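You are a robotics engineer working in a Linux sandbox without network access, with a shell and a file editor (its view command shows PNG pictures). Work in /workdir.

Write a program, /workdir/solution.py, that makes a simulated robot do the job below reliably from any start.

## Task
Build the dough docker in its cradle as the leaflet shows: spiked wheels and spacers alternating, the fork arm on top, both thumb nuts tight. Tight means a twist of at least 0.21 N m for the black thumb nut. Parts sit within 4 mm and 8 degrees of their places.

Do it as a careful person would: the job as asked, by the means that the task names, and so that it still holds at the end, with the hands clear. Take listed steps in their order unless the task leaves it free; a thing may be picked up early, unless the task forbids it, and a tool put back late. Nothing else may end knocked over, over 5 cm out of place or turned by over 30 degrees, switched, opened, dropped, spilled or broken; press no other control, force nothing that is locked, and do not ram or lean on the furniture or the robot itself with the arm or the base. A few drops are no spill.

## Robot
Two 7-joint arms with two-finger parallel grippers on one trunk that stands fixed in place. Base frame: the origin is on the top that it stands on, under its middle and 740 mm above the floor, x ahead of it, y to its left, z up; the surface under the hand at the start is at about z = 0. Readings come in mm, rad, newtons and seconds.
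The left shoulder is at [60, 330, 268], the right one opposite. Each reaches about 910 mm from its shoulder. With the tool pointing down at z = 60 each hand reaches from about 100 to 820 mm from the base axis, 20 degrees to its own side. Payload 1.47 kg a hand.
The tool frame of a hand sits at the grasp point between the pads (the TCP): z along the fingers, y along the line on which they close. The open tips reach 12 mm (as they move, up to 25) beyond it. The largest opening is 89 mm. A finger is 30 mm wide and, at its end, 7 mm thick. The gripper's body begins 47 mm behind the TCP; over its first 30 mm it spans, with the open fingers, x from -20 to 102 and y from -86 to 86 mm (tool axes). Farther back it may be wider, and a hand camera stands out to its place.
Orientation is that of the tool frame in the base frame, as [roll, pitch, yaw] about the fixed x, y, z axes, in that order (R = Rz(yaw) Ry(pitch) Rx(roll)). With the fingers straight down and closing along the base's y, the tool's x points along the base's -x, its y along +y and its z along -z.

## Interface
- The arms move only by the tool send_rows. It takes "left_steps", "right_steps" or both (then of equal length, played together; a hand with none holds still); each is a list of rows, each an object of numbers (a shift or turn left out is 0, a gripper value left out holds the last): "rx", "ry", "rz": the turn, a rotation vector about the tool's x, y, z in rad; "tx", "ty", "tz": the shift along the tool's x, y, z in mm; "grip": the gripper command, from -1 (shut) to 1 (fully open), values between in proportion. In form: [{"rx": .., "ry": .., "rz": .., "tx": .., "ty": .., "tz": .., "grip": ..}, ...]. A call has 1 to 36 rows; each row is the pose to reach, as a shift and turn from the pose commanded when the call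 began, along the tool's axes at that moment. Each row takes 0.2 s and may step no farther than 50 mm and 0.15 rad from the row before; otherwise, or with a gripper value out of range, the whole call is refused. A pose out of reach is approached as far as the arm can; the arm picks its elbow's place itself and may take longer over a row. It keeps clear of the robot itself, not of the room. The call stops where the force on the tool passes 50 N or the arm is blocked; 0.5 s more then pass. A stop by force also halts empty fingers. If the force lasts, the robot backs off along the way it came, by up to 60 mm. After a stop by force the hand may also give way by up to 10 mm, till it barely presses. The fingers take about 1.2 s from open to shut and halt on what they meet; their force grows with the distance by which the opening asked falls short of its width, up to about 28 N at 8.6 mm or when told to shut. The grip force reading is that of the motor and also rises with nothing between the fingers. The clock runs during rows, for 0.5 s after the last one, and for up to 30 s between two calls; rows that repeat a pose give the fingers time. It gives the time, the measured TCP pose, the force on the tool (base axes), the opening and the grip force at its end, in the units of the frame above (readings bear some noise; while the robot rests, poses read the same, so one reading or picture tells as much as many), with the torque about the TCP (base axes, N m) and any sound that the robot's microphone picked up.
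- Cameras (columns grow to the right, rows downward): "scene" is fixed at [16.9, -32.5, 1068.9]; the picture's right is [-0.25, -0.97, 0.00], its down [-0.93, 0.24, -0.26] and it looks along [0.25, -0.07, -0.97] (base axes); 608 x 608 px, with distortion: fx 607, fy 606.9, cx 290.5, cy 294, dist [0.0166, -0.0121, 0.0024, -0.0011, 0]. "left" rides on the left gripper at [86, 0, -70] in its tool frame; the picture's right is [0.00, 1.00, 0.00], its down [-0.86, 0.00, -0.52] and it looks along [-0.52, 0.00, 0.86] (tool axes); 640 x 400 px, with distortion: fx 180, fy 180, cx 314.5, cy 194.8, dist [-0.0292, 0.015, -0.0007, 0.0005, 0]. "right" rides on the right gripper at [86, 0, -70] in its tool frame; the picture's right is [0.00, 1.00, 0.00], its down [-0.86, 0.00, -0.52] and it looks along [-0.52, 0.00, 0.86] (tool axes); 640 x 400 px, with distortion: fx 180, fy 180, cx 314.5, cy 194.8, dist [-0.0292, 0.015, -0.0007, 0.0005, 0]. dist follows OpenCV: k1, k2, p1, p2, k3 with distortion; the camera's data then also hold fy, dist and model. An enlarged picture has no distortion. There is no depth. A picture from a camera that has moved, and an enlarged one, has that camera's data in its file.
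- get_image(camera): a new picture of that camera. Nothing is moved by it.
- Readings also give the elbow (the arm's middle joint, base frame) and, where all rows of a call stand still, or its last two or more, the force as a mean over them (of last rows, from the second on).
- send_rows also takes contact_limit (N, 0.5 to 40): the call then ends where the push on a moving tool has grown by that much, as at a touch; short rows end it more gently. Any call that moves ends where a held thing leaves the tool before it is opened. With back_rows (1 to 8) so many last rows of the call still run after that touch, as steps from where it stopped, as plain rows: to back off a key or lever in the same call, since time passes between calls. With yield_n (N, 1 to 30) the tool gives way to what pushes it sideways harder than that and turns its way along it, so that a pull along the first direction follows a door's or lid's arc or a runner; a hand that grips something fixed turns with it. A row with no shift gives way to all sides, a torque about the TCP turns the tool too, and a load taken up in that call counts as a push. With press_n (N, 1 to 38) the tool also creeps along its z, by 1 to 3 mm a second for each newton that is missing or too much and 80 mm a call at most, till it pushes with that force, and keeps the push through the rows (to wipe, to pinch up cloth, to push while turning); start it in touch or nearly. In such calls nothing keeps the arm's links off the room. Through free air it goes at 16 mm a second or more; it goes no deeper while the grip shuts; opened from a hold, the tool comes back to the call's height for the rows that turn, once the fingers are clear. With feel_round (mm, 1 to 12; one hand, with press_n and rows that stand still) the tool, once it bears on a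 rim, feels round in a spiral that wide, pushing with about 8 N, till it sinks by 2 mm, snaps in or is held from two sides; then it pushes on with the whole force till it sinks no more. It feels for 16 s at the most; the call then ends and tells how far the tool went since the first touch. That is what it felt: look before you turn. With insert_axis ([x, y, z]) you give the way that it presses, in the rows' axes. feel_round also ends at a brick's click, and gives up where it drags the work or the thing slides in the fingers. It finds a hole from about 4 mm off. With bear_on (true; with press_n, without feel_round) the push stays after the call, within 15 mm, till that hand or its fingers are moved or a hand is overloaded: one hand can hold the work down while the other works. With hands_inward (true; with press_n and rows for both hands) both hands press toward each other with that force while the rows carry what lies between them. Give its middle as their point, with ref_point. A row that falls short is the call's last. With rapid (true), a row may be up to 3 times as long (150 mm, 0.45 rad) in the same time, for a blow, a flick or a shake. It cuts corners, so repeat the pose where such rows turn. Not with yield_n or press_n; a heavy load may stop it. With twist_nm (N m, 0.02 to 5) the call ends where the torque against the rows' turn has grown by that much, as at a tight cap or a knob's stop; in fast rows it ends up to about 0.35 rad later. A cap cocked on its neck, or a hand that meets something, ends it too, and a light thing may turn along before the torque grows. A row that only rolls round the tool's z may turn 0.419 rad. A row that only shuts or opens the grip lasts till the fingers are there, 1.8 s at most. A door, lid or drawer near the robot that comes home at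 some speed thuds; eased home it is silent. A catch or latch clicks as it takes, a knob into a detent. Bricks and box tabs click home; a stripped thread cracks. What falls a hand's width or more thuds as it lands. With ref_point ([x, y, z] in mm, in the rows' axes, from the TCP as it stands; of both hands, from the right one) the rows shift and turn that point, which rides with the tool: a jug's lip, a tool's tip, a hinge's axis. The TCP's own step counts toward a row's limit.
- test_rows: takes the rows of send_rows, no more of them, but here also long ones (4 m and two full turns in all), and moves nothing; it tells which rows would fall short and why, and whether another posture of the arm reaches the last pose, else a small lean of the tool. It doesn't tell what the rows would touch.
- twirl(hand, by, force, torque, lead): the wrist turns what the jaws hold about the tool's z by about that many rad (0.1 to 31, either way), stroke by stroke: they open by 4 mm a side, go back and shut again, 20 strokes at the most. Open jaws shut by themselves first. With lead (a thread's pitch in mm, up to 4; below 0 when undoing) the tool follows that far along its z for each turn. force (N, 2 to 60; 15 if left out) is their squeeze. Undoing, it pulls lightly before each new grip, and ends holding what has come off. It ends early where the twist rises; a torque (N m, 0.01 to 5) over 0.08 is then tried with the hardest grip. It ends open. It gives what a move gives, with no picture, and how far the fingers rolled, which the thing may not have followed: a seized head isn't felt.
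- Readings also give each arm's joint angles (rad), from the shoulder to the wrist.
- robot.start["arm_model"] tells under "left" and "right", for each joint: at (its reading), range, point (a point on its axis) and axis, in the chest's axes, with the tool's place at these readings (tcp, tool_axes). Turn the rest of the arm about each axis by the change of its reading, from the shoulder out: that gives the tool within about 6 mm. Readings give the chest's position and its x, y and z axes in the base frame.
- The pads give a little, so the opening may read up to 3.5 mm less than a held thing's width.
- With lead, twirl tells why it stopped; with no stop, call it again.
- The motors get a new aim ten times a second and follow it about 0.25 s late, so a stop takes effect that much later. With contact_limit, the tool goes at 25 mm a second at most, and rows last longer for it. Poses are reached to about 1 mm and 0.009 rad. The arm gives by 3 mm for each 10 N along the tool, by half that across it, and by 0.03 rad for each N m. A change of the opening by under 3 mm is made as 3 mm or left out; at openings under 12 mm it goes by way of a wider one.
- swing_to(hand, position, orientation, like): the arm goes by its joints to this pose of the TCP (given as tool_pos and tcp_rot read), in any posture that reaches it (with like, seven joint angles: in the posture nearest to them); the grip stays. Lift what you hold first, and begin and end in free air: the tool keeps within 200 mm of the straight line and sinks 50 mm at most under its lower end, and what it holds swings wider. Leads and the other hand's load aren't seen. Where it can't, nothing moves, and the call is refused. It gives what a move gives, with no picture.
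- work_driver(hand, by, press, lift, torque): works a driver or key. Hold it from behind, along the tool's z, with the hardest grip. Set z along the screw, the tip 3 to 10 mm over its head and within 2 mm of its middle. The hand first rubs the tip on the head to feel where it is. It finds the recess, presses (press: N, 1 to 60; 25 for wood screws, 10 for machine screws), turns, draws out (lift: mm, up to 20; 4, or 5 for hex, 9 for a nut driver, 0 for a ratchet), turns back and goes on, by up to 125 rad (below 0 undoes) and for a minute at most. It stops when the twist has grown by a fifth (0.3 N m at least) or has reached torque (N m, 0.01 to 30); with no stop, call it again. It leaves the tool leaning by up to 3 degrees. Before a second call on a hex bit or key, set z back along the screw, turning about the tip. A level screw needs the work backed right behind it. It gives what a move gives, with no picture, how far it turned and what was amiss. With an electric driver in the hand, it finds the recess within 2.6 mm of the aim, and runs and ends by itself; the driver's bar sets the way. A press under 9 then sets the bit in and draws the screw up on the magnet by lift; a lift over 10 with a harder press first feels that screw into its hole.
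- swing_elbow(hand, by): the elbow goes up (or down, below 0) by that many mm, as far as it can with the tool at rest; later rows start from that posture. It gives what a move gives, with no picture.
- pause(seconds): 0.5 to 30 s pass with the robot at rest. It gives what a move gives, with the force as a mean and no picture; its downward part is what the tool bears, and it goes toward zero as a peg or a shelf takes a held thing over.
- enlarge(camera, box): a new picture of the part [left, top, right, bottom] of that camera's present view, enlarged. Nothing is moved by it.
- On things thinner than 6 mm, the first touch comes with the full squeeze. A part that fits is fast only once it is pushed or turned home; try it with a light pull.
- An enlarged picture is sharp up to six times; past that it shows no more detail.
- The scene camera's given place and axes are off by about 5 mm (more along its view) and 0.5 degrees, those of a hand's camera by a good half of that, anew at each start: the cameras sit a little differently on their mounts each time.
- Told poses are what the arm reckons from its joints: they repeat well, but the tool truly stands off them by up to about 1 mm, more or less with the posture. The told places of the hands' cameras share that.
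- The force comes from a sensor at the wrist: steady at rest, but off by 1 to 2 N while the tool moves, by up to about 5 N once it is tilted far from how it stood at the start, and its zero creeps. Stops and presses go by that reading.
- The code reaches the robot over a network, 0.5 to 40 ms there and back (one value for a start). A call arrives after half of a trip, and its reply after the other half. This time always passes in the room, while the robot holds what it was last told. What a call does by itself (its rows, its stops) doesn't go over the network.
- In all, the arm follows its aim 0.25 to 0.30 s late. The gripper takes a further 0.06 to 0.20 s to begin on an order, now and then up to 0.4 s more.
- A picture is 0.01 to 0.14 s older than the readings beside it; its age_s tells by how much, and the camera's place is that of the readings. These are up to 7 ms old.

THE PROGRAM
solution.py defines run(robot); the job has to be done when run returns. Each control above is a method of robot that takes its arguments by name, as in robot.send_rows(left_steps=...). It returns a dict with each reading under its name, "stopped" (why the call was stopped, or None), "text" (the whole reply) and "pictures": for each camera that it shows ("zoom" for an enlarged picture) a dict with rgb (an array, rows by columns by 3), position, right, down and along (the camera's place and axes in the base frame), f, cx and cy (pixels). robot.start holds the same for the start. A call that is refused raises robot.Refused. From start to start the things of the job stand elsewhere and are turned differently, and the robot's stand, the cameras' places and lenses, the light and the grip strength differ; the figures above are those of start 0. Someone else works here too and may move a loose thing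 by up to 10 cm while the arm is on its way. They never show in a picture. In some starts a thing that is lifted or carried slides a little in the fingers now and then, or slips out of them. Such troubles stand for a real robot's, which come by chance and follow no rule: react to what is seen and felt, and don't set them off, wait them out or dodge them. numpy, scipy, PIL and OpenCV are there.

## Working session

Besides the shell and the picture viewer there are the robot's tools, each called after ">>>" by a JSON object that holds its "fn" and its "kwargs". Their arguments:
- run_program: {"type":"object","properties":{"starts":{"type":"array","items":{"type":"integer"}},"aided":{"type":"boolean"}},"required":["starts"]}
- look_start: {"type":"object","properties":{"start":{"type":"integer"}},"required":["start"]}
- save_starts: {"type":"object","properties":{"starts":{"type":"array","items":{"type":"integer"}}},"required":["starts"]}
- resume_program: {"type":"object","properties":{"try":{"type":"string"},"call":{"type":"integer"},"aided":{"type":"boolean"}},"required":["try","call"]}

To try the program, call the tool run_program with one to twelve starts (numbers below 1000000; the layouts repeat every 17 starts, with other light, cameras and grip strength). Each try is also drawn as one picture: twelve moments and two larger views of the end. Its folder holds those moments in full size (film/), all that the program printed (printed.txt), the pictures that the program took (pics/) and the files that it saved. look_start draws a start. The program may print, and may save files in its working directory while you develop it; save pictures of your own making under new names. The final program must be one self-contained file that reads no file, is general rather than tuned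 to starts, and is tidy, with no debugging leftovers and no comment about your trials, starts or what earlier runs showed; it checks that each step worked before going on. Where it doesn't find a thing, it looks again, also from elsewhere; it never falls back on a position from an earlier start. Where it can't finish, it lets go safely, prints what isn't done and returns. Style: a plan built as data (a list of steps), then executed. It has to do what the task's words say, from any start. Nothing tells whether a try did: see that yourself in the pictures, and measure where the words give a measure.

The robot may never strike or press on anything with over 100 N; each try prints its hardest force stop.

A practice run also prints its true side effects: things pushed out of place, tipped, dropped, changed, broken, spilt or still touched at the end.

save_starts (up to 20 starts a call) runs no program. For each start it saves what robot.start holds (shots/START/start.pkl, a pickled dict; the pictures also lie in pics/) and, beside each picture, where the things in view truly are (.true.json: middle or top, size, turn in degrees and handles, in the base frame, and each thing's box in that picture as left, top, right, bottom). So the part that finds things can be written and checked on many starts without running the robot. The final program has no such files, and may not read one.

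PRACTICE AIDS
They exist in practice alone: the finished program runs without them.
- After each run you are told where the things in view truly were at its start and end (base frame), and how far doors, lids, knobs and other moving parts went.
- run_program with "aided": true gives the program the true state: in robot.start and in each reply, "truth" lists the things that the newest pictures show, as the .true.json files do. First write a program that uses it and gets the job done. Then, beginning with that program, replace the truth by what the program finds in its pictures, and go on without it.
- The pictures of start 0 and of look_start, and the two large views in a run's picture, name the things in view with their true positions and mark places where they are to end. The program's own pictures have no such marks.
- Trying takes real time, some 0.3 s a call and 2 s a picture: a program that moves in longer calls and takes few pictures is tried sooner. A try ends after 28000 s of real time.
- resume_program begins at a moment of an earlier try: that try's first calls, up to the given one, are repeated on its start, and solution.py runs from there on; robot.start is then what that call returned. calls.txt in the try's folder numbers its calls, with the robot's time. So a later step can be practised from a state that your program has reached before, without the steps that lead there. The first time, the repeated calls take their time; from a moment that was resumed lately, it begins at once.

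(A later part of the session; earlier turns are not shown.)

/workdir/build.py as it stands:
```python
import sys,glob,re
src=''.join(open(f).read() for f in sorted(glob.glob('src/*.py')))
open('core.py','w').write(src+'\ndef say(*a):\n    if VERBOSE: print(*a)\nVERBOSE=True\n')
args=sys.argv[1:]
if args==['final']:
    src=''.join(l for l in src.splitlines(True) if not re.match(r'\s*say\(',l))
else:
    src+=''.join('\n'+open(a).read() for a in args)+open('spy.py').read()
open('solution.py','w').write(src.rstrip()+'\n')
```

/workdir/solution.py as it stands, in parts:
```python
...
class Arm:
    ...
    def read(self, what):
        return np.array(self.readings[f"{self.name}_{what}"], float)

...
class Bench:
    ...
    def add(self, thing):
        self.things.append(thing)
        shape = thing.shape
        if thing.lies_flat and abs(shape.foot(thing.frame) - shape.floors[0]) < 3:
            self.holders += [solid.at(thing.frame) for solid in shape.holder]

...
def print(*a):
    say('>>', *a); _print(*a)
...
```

```bash
cd /workdir && cat src/b_shapes.py src/d_view.py src/e_fit.py
```

```text
# ---------------------------------------------------------------- solids and their edges

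@dataclass
class Solid:
    """A box, or a cylinder about its z, given by its middle's pose and its half sizes."""
    frame: np.ndarray
    half: np.ndarray
    round: bool = False

    def at(self, frame):
        return Solid(frame @ self.frame, self.half, self.round)

    def local(self, points):
        return (points - self.frame[:3, 3]) @ self.frame[:3, :3]

    def distance(self, points):
        """The points' distances from the surface, below 0 inside."""
        local = np.abs(self.local(points))
        if self.round:
            local = np.stack([np.hypot(local[..., 0], local[..., 1]), local[..., 2]], -1)
        over = local - self.half[-local.shape[-1]:]
        return np.linalg.norm(np.maximum(over, 0), axis=-1) + np.minimum(over.max(-1), 0)

    def hides(self, eye, points, swell):
        """Which points lie behind this solid, grown by `swell`, as seen from the eye."""
        start = self.local(eye)
        way = self.local(points) - start + 1e-9
        half = self.half + swell
        near, far = np.sort([(-half - start) / way, (half - start) / way], axis=0)
        enter, leave = np.maximum(near.max(-1), 0), np.minimum(far.min(-1), 1)
        if self.round:
            square = (way[:, :2] ** 2).sum(-1)
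            middle = -(way[:, :2] @ start[:2]) / square
            spread = np.sqrt(np.maximum(middle ** 2 - (start[:2] @ start[:2] - half[0] ** 2) / square, 0))
            enter, leave = np.maximum(enter, middle - spread), np.minimum(leave, middle + spread)
        return enter < leave

    def skin(self, spacing):
        """Points spread over the surface."""
        counts = np.ceil(2 * self.half / spacing).astype(int) + 1
        points = grid(*(np.linspace(-1, 1, count) for count in counts))
        points = points[np.abs(points).max(1) == 1]
        if self.round:
            points[:, :2] /= np.maximum(np.linalg.norm(points[:, :2], axis=1, keepdims=True), 1)
        return apply(self.frame, points * self.half)


def box(x, y, z):
    spans = np.sort(np.array([x, y, z], float))
    return Solid(pose(spans.mean(1)), (spans[:, 1] - spans[:, 0]) / 2)


def cylinder(radius, z, frame=np.eye(4)):
    return Solid(frame @ pose((0, 0, np.mean(z))), np.array([radius, radius, (z[1] - z[0]) / 2]), True)


def rod(start, end, radius):
    way = end - start
    turn = unit(np.cross(UP, way) + 1e-9) * math.acos(unit(way)[2])
    return cylinder(radius, (0, np.linalg.norm(way)), pose(start, turn))


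def is_clear(points, solids, margin=0.3):
    """Whether all the points keep a margin from all the solids."""
    few = points[::max(len(points) // 400, 1)]
    middle = few.mean(0)
    radius = np.linalg.norm(few - middle, axis=1).max()
    return not any(solid.distance(middle) < radius + margin + 30 and solid.distance(few).min() < margin + 30
                   and solid.distance(points).min() < margin for solid in solids)


# A sample of an edge is a row of seven: a point, the edge's direction there and a radius. With a
# radius the point lies on the axis of something round, whose outline shows that far beside it.

def ring(radius, z, count=24):
    angles = np.arange(count) * 2 * math.pi / count
    return np.column_stack([radius * compass(angles) + z * UP, compass(angles + math.pi / 2), np.zeros(count)])


def stroke(start, end, count, radii=(0, 0)):
    start, end = np.array(start, float), np.array(end, float)
    parts = (np.arange(count)[:, None] + 0.5) / count
    return np.column_stack([start + parts * (end - start), np.tile(unit(end - start), (count, 1)),
                            radii[0] + parts * (radii[1] - radii[0])])


def flanks(start, end, radii, count):
    return np.vstack([stroke(start, end, count, side * np.array(radii)) for side in (1, -1)])


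def rectangle(x, y, z, counts):
    corners = [(x[0], y[0], z), (x[1], y[0], z), (x[1], y[1], z), (x[0], y[1], z)]
    return np.vstack([stroke(corners[side - 1], corners[side], counts[1 - side % 2]) for side in range(4)])


def placed(frame, *edges):
    edges = np.vstack(edges)
    return np.column_stack([apply(frame, edges[:, :3]), edges[:, 3:6] @ frame[:3, :3].T, edges[:, 6]])


# ---------------------------------------------------------------- pictures

FAINT_EDGE = 0.08


def camera_frame(picture):
    """The told pose of a picture's camera: x to the right, y down, z along its view."""
    result = np.eye(4)
    axes = np.column_stack([picture["right"], picture["down"], picture["along"]])
    result[:3, :3] = Rotation.from_matrix(axes).as_matrix()
    result[:3, 3] = picture["position"]
    return result


def lookup(image, pixels):
    """An image's values at pixels given in an array of rows by columns by 2."""
    return cv2.remap(image, pixels.astype(np.float32), None, cv2.INTER_LINEAR, borderMode=cv2.BORDER_REPLICATE)


def slant_field(image, sigma):
    """Each pixel's edge normal at twice its angle, as long as the edge is clear (0 to 1)."""
    dx, dy = (cv2.Sobel(image, -1, *order, scale=1 / 8) for order in ((1, 0), (0, 1)))
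    xx, yy, xy = (dx * dx).sum(-1), (dy * dy).sum(-1), (dx * dy).sum(-1)
    faint = (FAINT_EDGE * (image.mean(-1) + 20) / (2 * sigma + 1)) ** 2
    return np.dstack([xx - yy, 2 * xy]) / (xx + yy + faint)[..., None]


def slant(directions):
    """What slant_field holds on a clear edge that runs in the given direction."""
    x, y = unit(directions).T
    return np.column_stack([y * y - x * x, -2 * x * y])


class View:
    """A picture, its camera's pose, and the solids known to stand in front of the camera."""

    def __init__(self, picture, mend=np.eye(4), screens=()):
        self.rgb = picture["rgb"]
        self.frame = camera_frame(picture) @ mend
        self.focal = np.array([picture["f"], picture.get("fy", picture["f"])])
        self.middle = np.array([picture["cx"], picture["cy"]])
        self.distortion = picture.get("dist")
        self.size = np.array(self.rgb.shape[1::-1])
        self.screens = list(screens)
        self.blurred, self.slants = {}, {}

    @property
    def eye(self):
        return self.frame[:3, 3]

    def project(self, points):
        local = (np.asarray(points, float) - self.eye) @ self.frame[:3, :3]
        flat = local[..., :2] / np.maximum(local[..., 2:], 1e-3)
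        if self.distortion is not None:
            square = np.minimum((flat ** 2).sum(-1, keepdims=True), 5.0)
            flat = flat * (1 + self.distortion[0] * square + self.distortion[1] * square ** 2)
        return self.middle + self.focal * flat

    def grain(self, point):
        """The size of a pixel at a point."""
        return max(float((point - self.eye) @ self.frame[:3, 2]), 1.0) / self.focal[0]

    def shows(self, points):
        pixels = self.project(points)
        seen = ((pixels > 3) & (pixels < self.size - 4)).all(-1)
        rays = unit(points - self.eye)
        for screen in self.screens:
            middle = screen.frame[:3, 3] - self.eye
            tangent = middle @ middle - screen.half @ screen.half
            near = seen & (rays @ middle > (math.sqrt(tangent) if tangent > 0 else -np.inf))
            if near.any():
                seen[near] = ~screen.hides(self.eye, points[near], 0.7)
        return seen

    def behind(self, screens):
        """The same view with more solids in front of the camera."""
        view = copy.copy(self)
        view.screens = self.screens + screens
        return view

    def blur(self, pixels):
        """The picture blurred by about that many pixels, and the exact number."""
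        sigma = 2 ** (round(2 * math.log2(max(pixels, 0.7))) / 2)
        if sigma not in self.blurred:
            self.blurred[sigma] = cv2.GaussianBlur(self.rgb.astype(np.float32), (0, 0), sigma)
        return self.blurred[sigma], sigma

    def colour(self, points):
        return np.median(lookup(self.blur(0)[0], self.project(points)[None])[0], axis=0)

    def onto(self, point, height):
        """Where the line of sight through a point meets a height."""
        return self.eye + (point - self.eye) * (height - self.eye[2]) / (point[2] - self.eye[2])

    def from_above(self, xs, ys, height):
        """The picture redrawn on a level lattice (rows along y), and where it is valid."""
        points = grid(xs, ys, [height])
        pixels = self.project(points).reshape(len(xs), len(ys), 2).transpose(1, 0, 2)
        return lookup(self.blur(0)[0], pixels), self.shows(points).reshape(len(xs), len(ys)).T

    def outline(self, shape, frame):
        """The visible edge points of a shape, and the way across the edge at each."""
        edges = placed(frame, shape.edges)
        across = np.cross(edges[:, 3:6], unit(edges[:, :3] - self.eye))
        seen = np.linalg.norm(across, axis=1) > 0.15
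        across = unit(across + 1e-9)
        points = edges[:, :3] + across * edges[:, 6:]
        seen &= self.shows(points)
        for solid in shape.solids:
            seen &= ~solid.at(frame).hides(self.eye, points, -0.25)
        return points, across, seen

    def edges_near(self, points, across, reach):
        """For each point, how far across the likeliest edge lies, and how clear it is from 0 to 1."""
        grain = self.grain(points.mean(0))
        step = max(reach / 8, grain / 2)
        image, sigma = self.blur(0.8 * step / grain)
        offsets = np.arange(-10, 11) * step
        profile = lookup(image, self.project(points[:, None] + across[:, None] * offsets[:, None]))
        slope = np.linalg.norm(profile[:, 2:] - profile[:, :-2], axis=-1)
        contrast = slope * (sigma + 0.5) * grain / step / (profile.mean((1, 2))[:, None] + 20)
        clear = (contrast ** 2 / (contrast ** 2 + FAINT_EDGE ** 2))[:, 1:-1]
        before, here, after = slope[:, :-2], slope[:, 1:-1], slope[:, 2:]
        peaks = (here > before) & (here >= after)
        where = offsets[2:-2] + step * (before - after) / np.minimum(2 * (before + after) - 4 * here, -1e-6)
        merit = peaks * clear * np.sqrt(here) * np.exp(-(offsets[2:-2] / (6 * step)) ** 2)
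        best = np.arange(len(points)), merit.argmax(1)
        return (where * peaks)[best], (clear * peaks)[best]

    def agreement(self, shape, frame, shifts, scale):
        """For each shift of a shape, how well the picture's edges run along its outline, up to 1."""
        points, across, seen = self.outline(shape, frame)
        if seen.sum() < 8:
            return np.zeros(len(shifts))
        points, along = points[seen], np.cross(unit(points - self.eye), across)[seen]
        image, sigma = self.blur(scale / self.grain(frame[:3, 3]))
        if sigma not in self.slants:
            self.slants[sigma] = slant_field(image, sigma)
        wanted = slant(self.project(points + 0.1 * along) - self.project(points))
        found = lookup(self.slants[sigma], self.project(points + shifts[:, None]))
        return np.einsum("spk,pk->s", found, wanted) / max(len(points), 0.3 * len(seen))


# ---------------------------------------------------------------- fitting shapes to pictures

# How far a pose may be off: along and about the thing's own x, y and z.
LYING = np.array([8, 8, 1.5, 0.01, 0.01, 0.2])
ANYHOW = np.array([8, 8, 8, 0.3, 0.3, 0.2])
SETTLED = np.array([3, 3, 0.4, 0.01, 0.01, 0.1])
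SEATED = np.array([1.5, 1.5, 0.4, 0.01, 0.01, 0.1])
HELD = np.array([3, 3, 3, 0.08, 0.08, 0.08])
BOARD_PLAY = np.array([15, 15, 0, 0, 0, 0.03])
CAMERA_PLAY = np.array([3, 3, 5, 0.006, 0.006, 0.006])

# The support that earns a closer look, that confirms a known thing, that counts as seen, as clearly seen,
# and that leaves no doubt.
HINT, FAIR, SURE, CLEAR, PLAIN = 0.4, 0.5, 0.58, 0.72, 0.8
FLAT = (0,)


def fit(shape, frame, views, spread, reach=3.0, camera_spread=np.zeros(6)):
    """Draws a shape onto the edges within reach in the views. With a camera spread it also moves
    their cameras, all by the same step. Returns the shape's pose and that step."""
    scale = np.r_[spread, camera_spread]
    moved, mend = np.zeros(12), np.eye(4)
    for reach in np.r_[np.geomspace(reach, 0.6, 2 + round(2 * math.log2(reach / 0.6))), 0.6]:
        slopes, offsets, weights, tolerances = [], [], [], []
        for view in views:
            points, across, seen = view.outline(shape, frame)
            if seen.sum() < 8:
                continue
            points, across = points[seen], across[seen]
            offset, clear = view.edges_near(points, across, reach)
            twists = []
            for origin in (frame, view.frame):
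                normal = across @ origin[:3, :3]
                twists.append(np.hstack([normal, np.cross(apply(inverse(origin), points), normal)]))
            slopes.append(np.hstack([twists[0], -twists[1]]) * scale)
            offsets.append(offset)
            noise = 0.05 + 0.1 * reach + 0.5 * view.grain(frame[:3, 3])
            weights.append(clear / noise ** 2 * min(1, 25 / len(points)))
            tolerances.append(np.full(len(points), 1.5 * noise + 0.1 * reach))
        if not slopes:
            break
        slopes, offsets, weights, tolerances = map(np.concatenate, (slopes, offsets, weights, tolerances))
        step = np.zeros(12)
        for leniency in (3, 2, 1, 1):
            weighed = slopes.T * weights / (1 + ((offsets - slopes @ step) / (leniency * tolerances)) ** 2) ** 2
            step = np.linalg.solve(weighed @ slopes + np.eye(12), weighed @ offsets - moved)
        moved += step
        own, camera = (pose(*twist) for twist in (step * scale).reshape(2, 2, 3))
        frame, mend = frame @ own, mend @ camera
        for view in views:
            view.frame = view.frame @ camera
    return frame, mend


def blueness(rgb):
    return (rgb[..., 2] - rgb[..., 0]) / (rgb[..., 2] + rgb[..., 0] + 20)


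def belies_nut(frame, view):
    """Whether the colours speak against a nut in that pose: its knob is grey, and only its hub is bright."""
    facing = unit(apply(inverse(frame), view.eye))[2]
    circles = [apply(frame, ring(*circle)[:, :3]) for circle in ((5.3, math.copysign(8.4, facing)), (11.5, 2))]
    circles = [points[view.shows(points)] for points in circles]
    if min(map(len, circles)) < 6:
        return False
    inner, outer = map(view.colour, circles)
    return abs(blueness(outer)) > 0.13 or abs(facing) > 0.75 and (inner.sum() > 1.5 * outer.sum()) == (facing > 0)


def support(shape, frame, views):
    """The share of a shape's outline that lies on clear edges which run its way, from 0 to 1."""
    shares = []
    for view in views:
        points, across, seen = view.outline(shape, frame)
        if seen.sum() >= 8:
            offset, clear = view.edges_near(points[seen], across[seen], 0.6)
            grain = view.grain(frame[:3, 3])
            close = np.mean(clear * np.exp(-(offset / (0.35 + grain)) ** 2))
            along = view.agreement(shape, frame, np.zeros((1, 3)), 0.3)[0]
            shares.append(math.sqrt(max(close * along, 0)) * (0.6 if shape is NUT and belies_nut(frame, view) else 1))
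    return float(np.mean(shares)) if shares else 0.0


def likeliest(shape, guesses, shifts, views, count):
    """Tries each guessed pose at each shift, and returns the poses that agree best with the views."""
    ranked = []
    for guess in guesses:
        scores = sum(view.agreement(shape, guess, shifts, 1.0) for view in views)
        ranked.append((scores.max(), shifted(guess, shifts[scores.argmax()])))
    return [guess for _, guess in sorted(ranked, key=lambda entry: -entry[0])[:count]]


def best_fit(shape, guesses, views, spread, reach=3.0):
    """Fits a shape from each of the guessed poses; returns the best support with its pose."""
    fitted = [fit(shape, guess, views, spread, reach)[0] for guess in guesses]
    return max(((support(shape, frame, views), frame) for frame in fitted), key=lambda entry: entry[0])


def best_match(shape, guesses, shifts, views, spread, tries=4):
    return best_fit(shape, likeliest(shape, guesses, shifts, views, tries), views, spread)


def find_in_fingers(load, tool, pads, view, most_swing):
    """The support and the pose of a held part, which may have slid, swung or rolled between the pads."""
    shape = load.shape
    nudges = ((0, 0, 0), *grid((-1, 1), [0], (-1, 1)))
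    best = best_fit(shape, [tool @ pose(nudge) @ load.frame for nudge in nudges], [view], HELD, 2.0)
    if best[0] > CLEAR:
        return best
    swings, rolls, pivot = math.ceil(shape.size / 8), int(shape.size // 35), apply(inverse(load.frame), pads)
    guesses = [tool @ turned_about(pads, (0, swing, 0)) @ load.frame @ turned_about(pivot, (roll, 0, 0))
               for swing in np.linspace(-most_swing, most_swing, 2 * swings + 1)
               for roll in np.arange(-rolls, rolls + 1) * 0.04]
    slides = grid(np.arange(-12, 12.1, 1.5), [0], np.arange(-9, 9.1, 1.5)) @ tool[:3, :3].T
    rough = [fit(shape, guess, [view], HELD)[0] for guess in likeliest(shape, guesses, slides, [view], 8 + 4 * rolls)]
    slid = best_fit(shape, rough, [view], HELD, 2.0)
    return slid if slid[0] > best[0] + 0.04 else best


def level_shifts(radius):
    steps = np.arange(-radius, radius + 0.1, 1.5)
    return grid(steps, steps, [0])


def stances(shape, spot, view, tilts, floors):
    """Poses in which a shape may rest on the view's line of sight through a spot, turned about like it."""
    yaws = (-0.09, 0, 0.09) if shape.period and tilts == FLAT else (0,)
    for tilt, yaw, floor in itertools.product(np.radians(tilts), yaws, floors):
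        for bearing in np.arange(12 if 0 < tilt < 3 else 1) * math.pi / 6:
            frame = pose(turn=tilt * compass(bearing)) @ upright(0, yaw_of(spot) + yaw)
            yield shifted(frame, view.onto(spot[:3, 3], floor - shape.foot(frame)))


def fallen_frame(spot, views):
    """The support and the pose of a frame that may lie in any way. Its handle is looked for along the first
    view's line of sight through the spot's, and the rest all round that handle."""
    seen = spot @ HANDLE_MIDDLE
    sight = unit(seen[:3, 3] - views[0].eye)
    normal = unit(np.cross(sight, seen[:3, 2]))
    guesses = [shifted(turned_about(seen[:3, 3], normal * pitch) @ seen, depth * sight)
               for depth in np.arange(-36, 110, 18) for pitch in (0, -0.3, 0.3, -0.6, 0.6)]
    handle = best_fit(HANDLE, guesses, views, ANYHOW, 10.0)[1]
    rolled = [handle @ pose(turn=(flip, 0, 0)) @ upright(0, roll) @ inverse(HANDLE_MIDDLE)
              for flip in (0, math.pi) for roll in np.arange(0, 2 * math.pi, 0.04)]
    rolled = [guess for guess in rolled if FRAME.foot(guess) > -15] or [spot]
    rough = [fit(FRAME, guess, views, ANYHOW, 8.0)[0] for guess in likeliest(FRAME, rolled, level_shifts(3), views, 12)]
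    return best_fit(FRAME, rough, views, ANYHOW)


def recognise(shape, spot, views, radius=7.5, flat_only=False):
    """The support and the pose of a shape near a spot, lying flat on one of its floors or else in any way."""
    def match(tilts, floors, spread, tries):
        guesses = [guess for guess in stances(shape, spot, views[0], tilts, floors)
                   if shape.has_room(guess, views[0].screens)]
        return best_match(shape, guesses or [spot], level_shifts(radius), views, spread, tries)

    flat = match(FLAT, shape.floors, LYING * (1, 1, 3, 2, 2, 1), 4)
    if flat[0] > PLAIN or flat_only or shape is CRADLE:
        return flat
    others = ([fallen_frame(spot, views)] if shape is FRAME
              else [match(shape.tilts, shape.floors, ANYHOW, 6), match(FLAT, PERCHES, ANYHOW, 3)])
    other = max(others, key=lambda entry: entry[0])
    return other if other[0] > flat[0] + 0.03 else flat


def outline_spots(shape, view, xs, ys):
    """Poses where the picture, seen from above, has edges like those of the shape's face."""
    height = shape.floors[0] - shape.foot(np.eye(4))
    image, valid = view.from_above(xs, ys, height + shape.face)
    field = (slant_field(cv2.GaussianBlur(image, (0, 0), 0.8), 1.2) * valid[..., None]).astype(np.float32)
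    edges = shape.edges[np.abs(shape.edges[:, 2] - shape.face) < 0.5]
    edges[:, :3] += np.cross(edges[:, 3:6], UP) * edges[:, 6:]
    pitch = xs[1] - xs[0]
    half = math.ceil(np.linalg.norm(edges[:, :2], axis=1).max() / pitch) + 1
    field = np.pad(field, ((half, half), (half, half), (0, 0)))
    span = min(shape.period, math.pi)
    yaws = np.linspace(0, span, max(math.ceil(span * half / 3), 1), endpoint=False)
    best, best_yaw = np.zeros(valid.shape), np.zeros(valid.shape)
    for yaw in yaws:
        turned = placed(upright(0, yaw), edges)
        pattern = np.zeros((2 * half + 1, 2 * half + 1, 2), np.float32)
        columns, rows = np.round(turned[:, :2] / pitch).astype(int).T + half
        np.add.at(pattern, (rows, columns), slant(turned[:, 3:5]) / len(edges))
        score = cv2.matchTemplate(field, pattern, cv2.TM_CCORR)
        best_yaw[score > best] = yaw
        best = np.maximum(best, score)
    rows, columns = np.nonzero((best == ndimage.maximum_filter(best, 25)) & (best > 0.4))
    order = np.argsort(-best[rows, columns])[:shape.count + 4]
    return [upright((xs[column], ys[row], height), best_yaw[row, column] + turn)
            for row, column in zip(rows[order], columns[order]) for turn in (0, math.pi)[:1 + (shape.period > span)]]


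def tint_spots(shape, view, xs, ys):
    """Poses where the picture has a patch of the shape's colour and of about its size."""
    height = 18 + HANDLE_HEIGHT if shape is FRAME else BOARD_TOP + 11
    image, valid = view.from_above(xs, ys, height)
    if shape.tint == "blue":
        mask = blueness(image) > 0.17
    else:
        red = image[..., 0].astype(np.uint8)
        mask = red < 0.72 * cv2.medianBlur(red, 71)
    mask = ndimage.binary_opening(ndimage.binary_fill_holes(mask & valid), iterations=2)
    labels, count = ndimage.label(mask)
    spots = []
    for index in range(1, count + 1):
        rows, columns = np.nonzero(labels == index)
        points = np.column_stack([xs[columns], ys[rows], np.full(len(rows), height)])
        area = len(points) * (xs[1] - xs[0]) ** 2
        if shape is FRAME and area > 650:
            long_way = np.linalg.eigh(np.cov(points[:, :2].T))[1][:, 1]
            for turn in (0, math.pi):
                yaw = math.atan2(long_way[1], long_way[0]) + turn
                spots.append(upright(points.mean(0), yaw) @ pose(-HANDLE_MIDDLE[:3, 3]))
        elif shape is not FRAME and 120 < area < 2000:
            spots.append(pose(points.mean(0)))
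    return spots


def spots(shape, view, area):
    """Poses worth trying for a shape in the part of the picture that shows an area."""
    xs, ys = (np.arange(values.min(), values.max(), 1.2) for values in area.T[:2])
    return ((outline_spots(shape, view, xs, ys) if shape.face is not None else [])
            + (tint_spots(shape, view, xs, ys) if shape.tint else []))


def board_pose(views):
    """The board-sized rectangle that holds the most brown: its share of brown and its pose."""
    pitch = 5.0
    xs, ys, offsets = np.arange(0, 800, pitch), np.arange(-1000, 1000, pitch), np.arange(-550, 551, pitch)
    brown = np.zeros((len(ys), len(xs)), np.float32)
    for view in views:
        image, valid = view.from_above(xs, ys, BOARD_TOP)
        if valid.any():
            redness = (image[..., 0] - image[..., 1]) / (image[..., 0] + image[..., 1] + 10)
            redness -= np.percentile(redness[valid], 30)
            least = np.clip(np.percentile(redness[valid], 93) / 2, 0.012, 0.03)
            brown[valid & (cv2.blur(redness, (3, 3)) > least) & (ndimage.maximum_filter(redness, 9) < 0.17)] = 1
    options = []
    for yaw in np.radians(np.arange(-30, 31, 1.5)):
        outside = BOARD.solids[0].at(upright(0, yaw)).distance(grid(offsets, offsets, [-1]))
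        pattern = (2.0 * (outside < 0) - (outside < 40)).reshape(len(offsets), -1).T
        share = cv2.filter2D(brown, -1, pattern / (outside < 0).sum(), borderType=cv2.BORDER_CONSTANT)
        row, column = np.unravel_index(share.argmax(), share.shape)
        options.append((share.max(), upright((xs[column], ys[row], BOARD_TOP), yaw)))
    share, frame = max(options, key=lambda option: option[0])
    return share, fit(BOARD, frame, views, BOARD_PLAY, reach=25)[0]
```

```bash
cd /workdir && rm -rf src_v13 && cp -r src src_v13 && python3 build.py final && python3 -c "import ast,sys; ast.parse(open('solution.py').read()); import solution; print('ok')"; (python3 -m pyflakes solution.py || true) 2>&1 | head; awk 'length>120' solution.py; grep -n "say(\|open(\|pickle\|start [0-9]\|run [0-9]\|trial" solution.py; wc -l solution.py
python3 - <<'EOF'
import ast,re
src=open('/workdir/solution.py').read()
t=ast.parse(src)
names=set()
for n in ast.walk(t):
    if isinstance(n,(ast.FunctionDef,ast.ClassDef)): names.add(n.name)
    if isinstance(n,ast.Name) and isinstance(n.ctx,ast.Store): names.add(n.id)
for n in sorted(names):
    if len(re.findall(r'\b'+n+r'\b',src))<2: print('once',n)
# unused locals
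for f in ast.walk(t):
    if isinstance(f,ast.FunctionDef):
        st={n.id for n in ast.walk(f) if isinstance(n,ast.Name) and isinstance(n.ctx,ast.Store)}|{a.arg for a in f.args.args}
        ld={n.id for n in ast.walk(f) if isinstance(n,ast.Name) and isinstance(n.ctx,ast.Load)}
        u=st-ld-{'_','self'}
        if u: print(f.name,u)
EOF
```

```text
ok
python3.13: No module named pyflakes
2035 solution.py
once __post_init__
```

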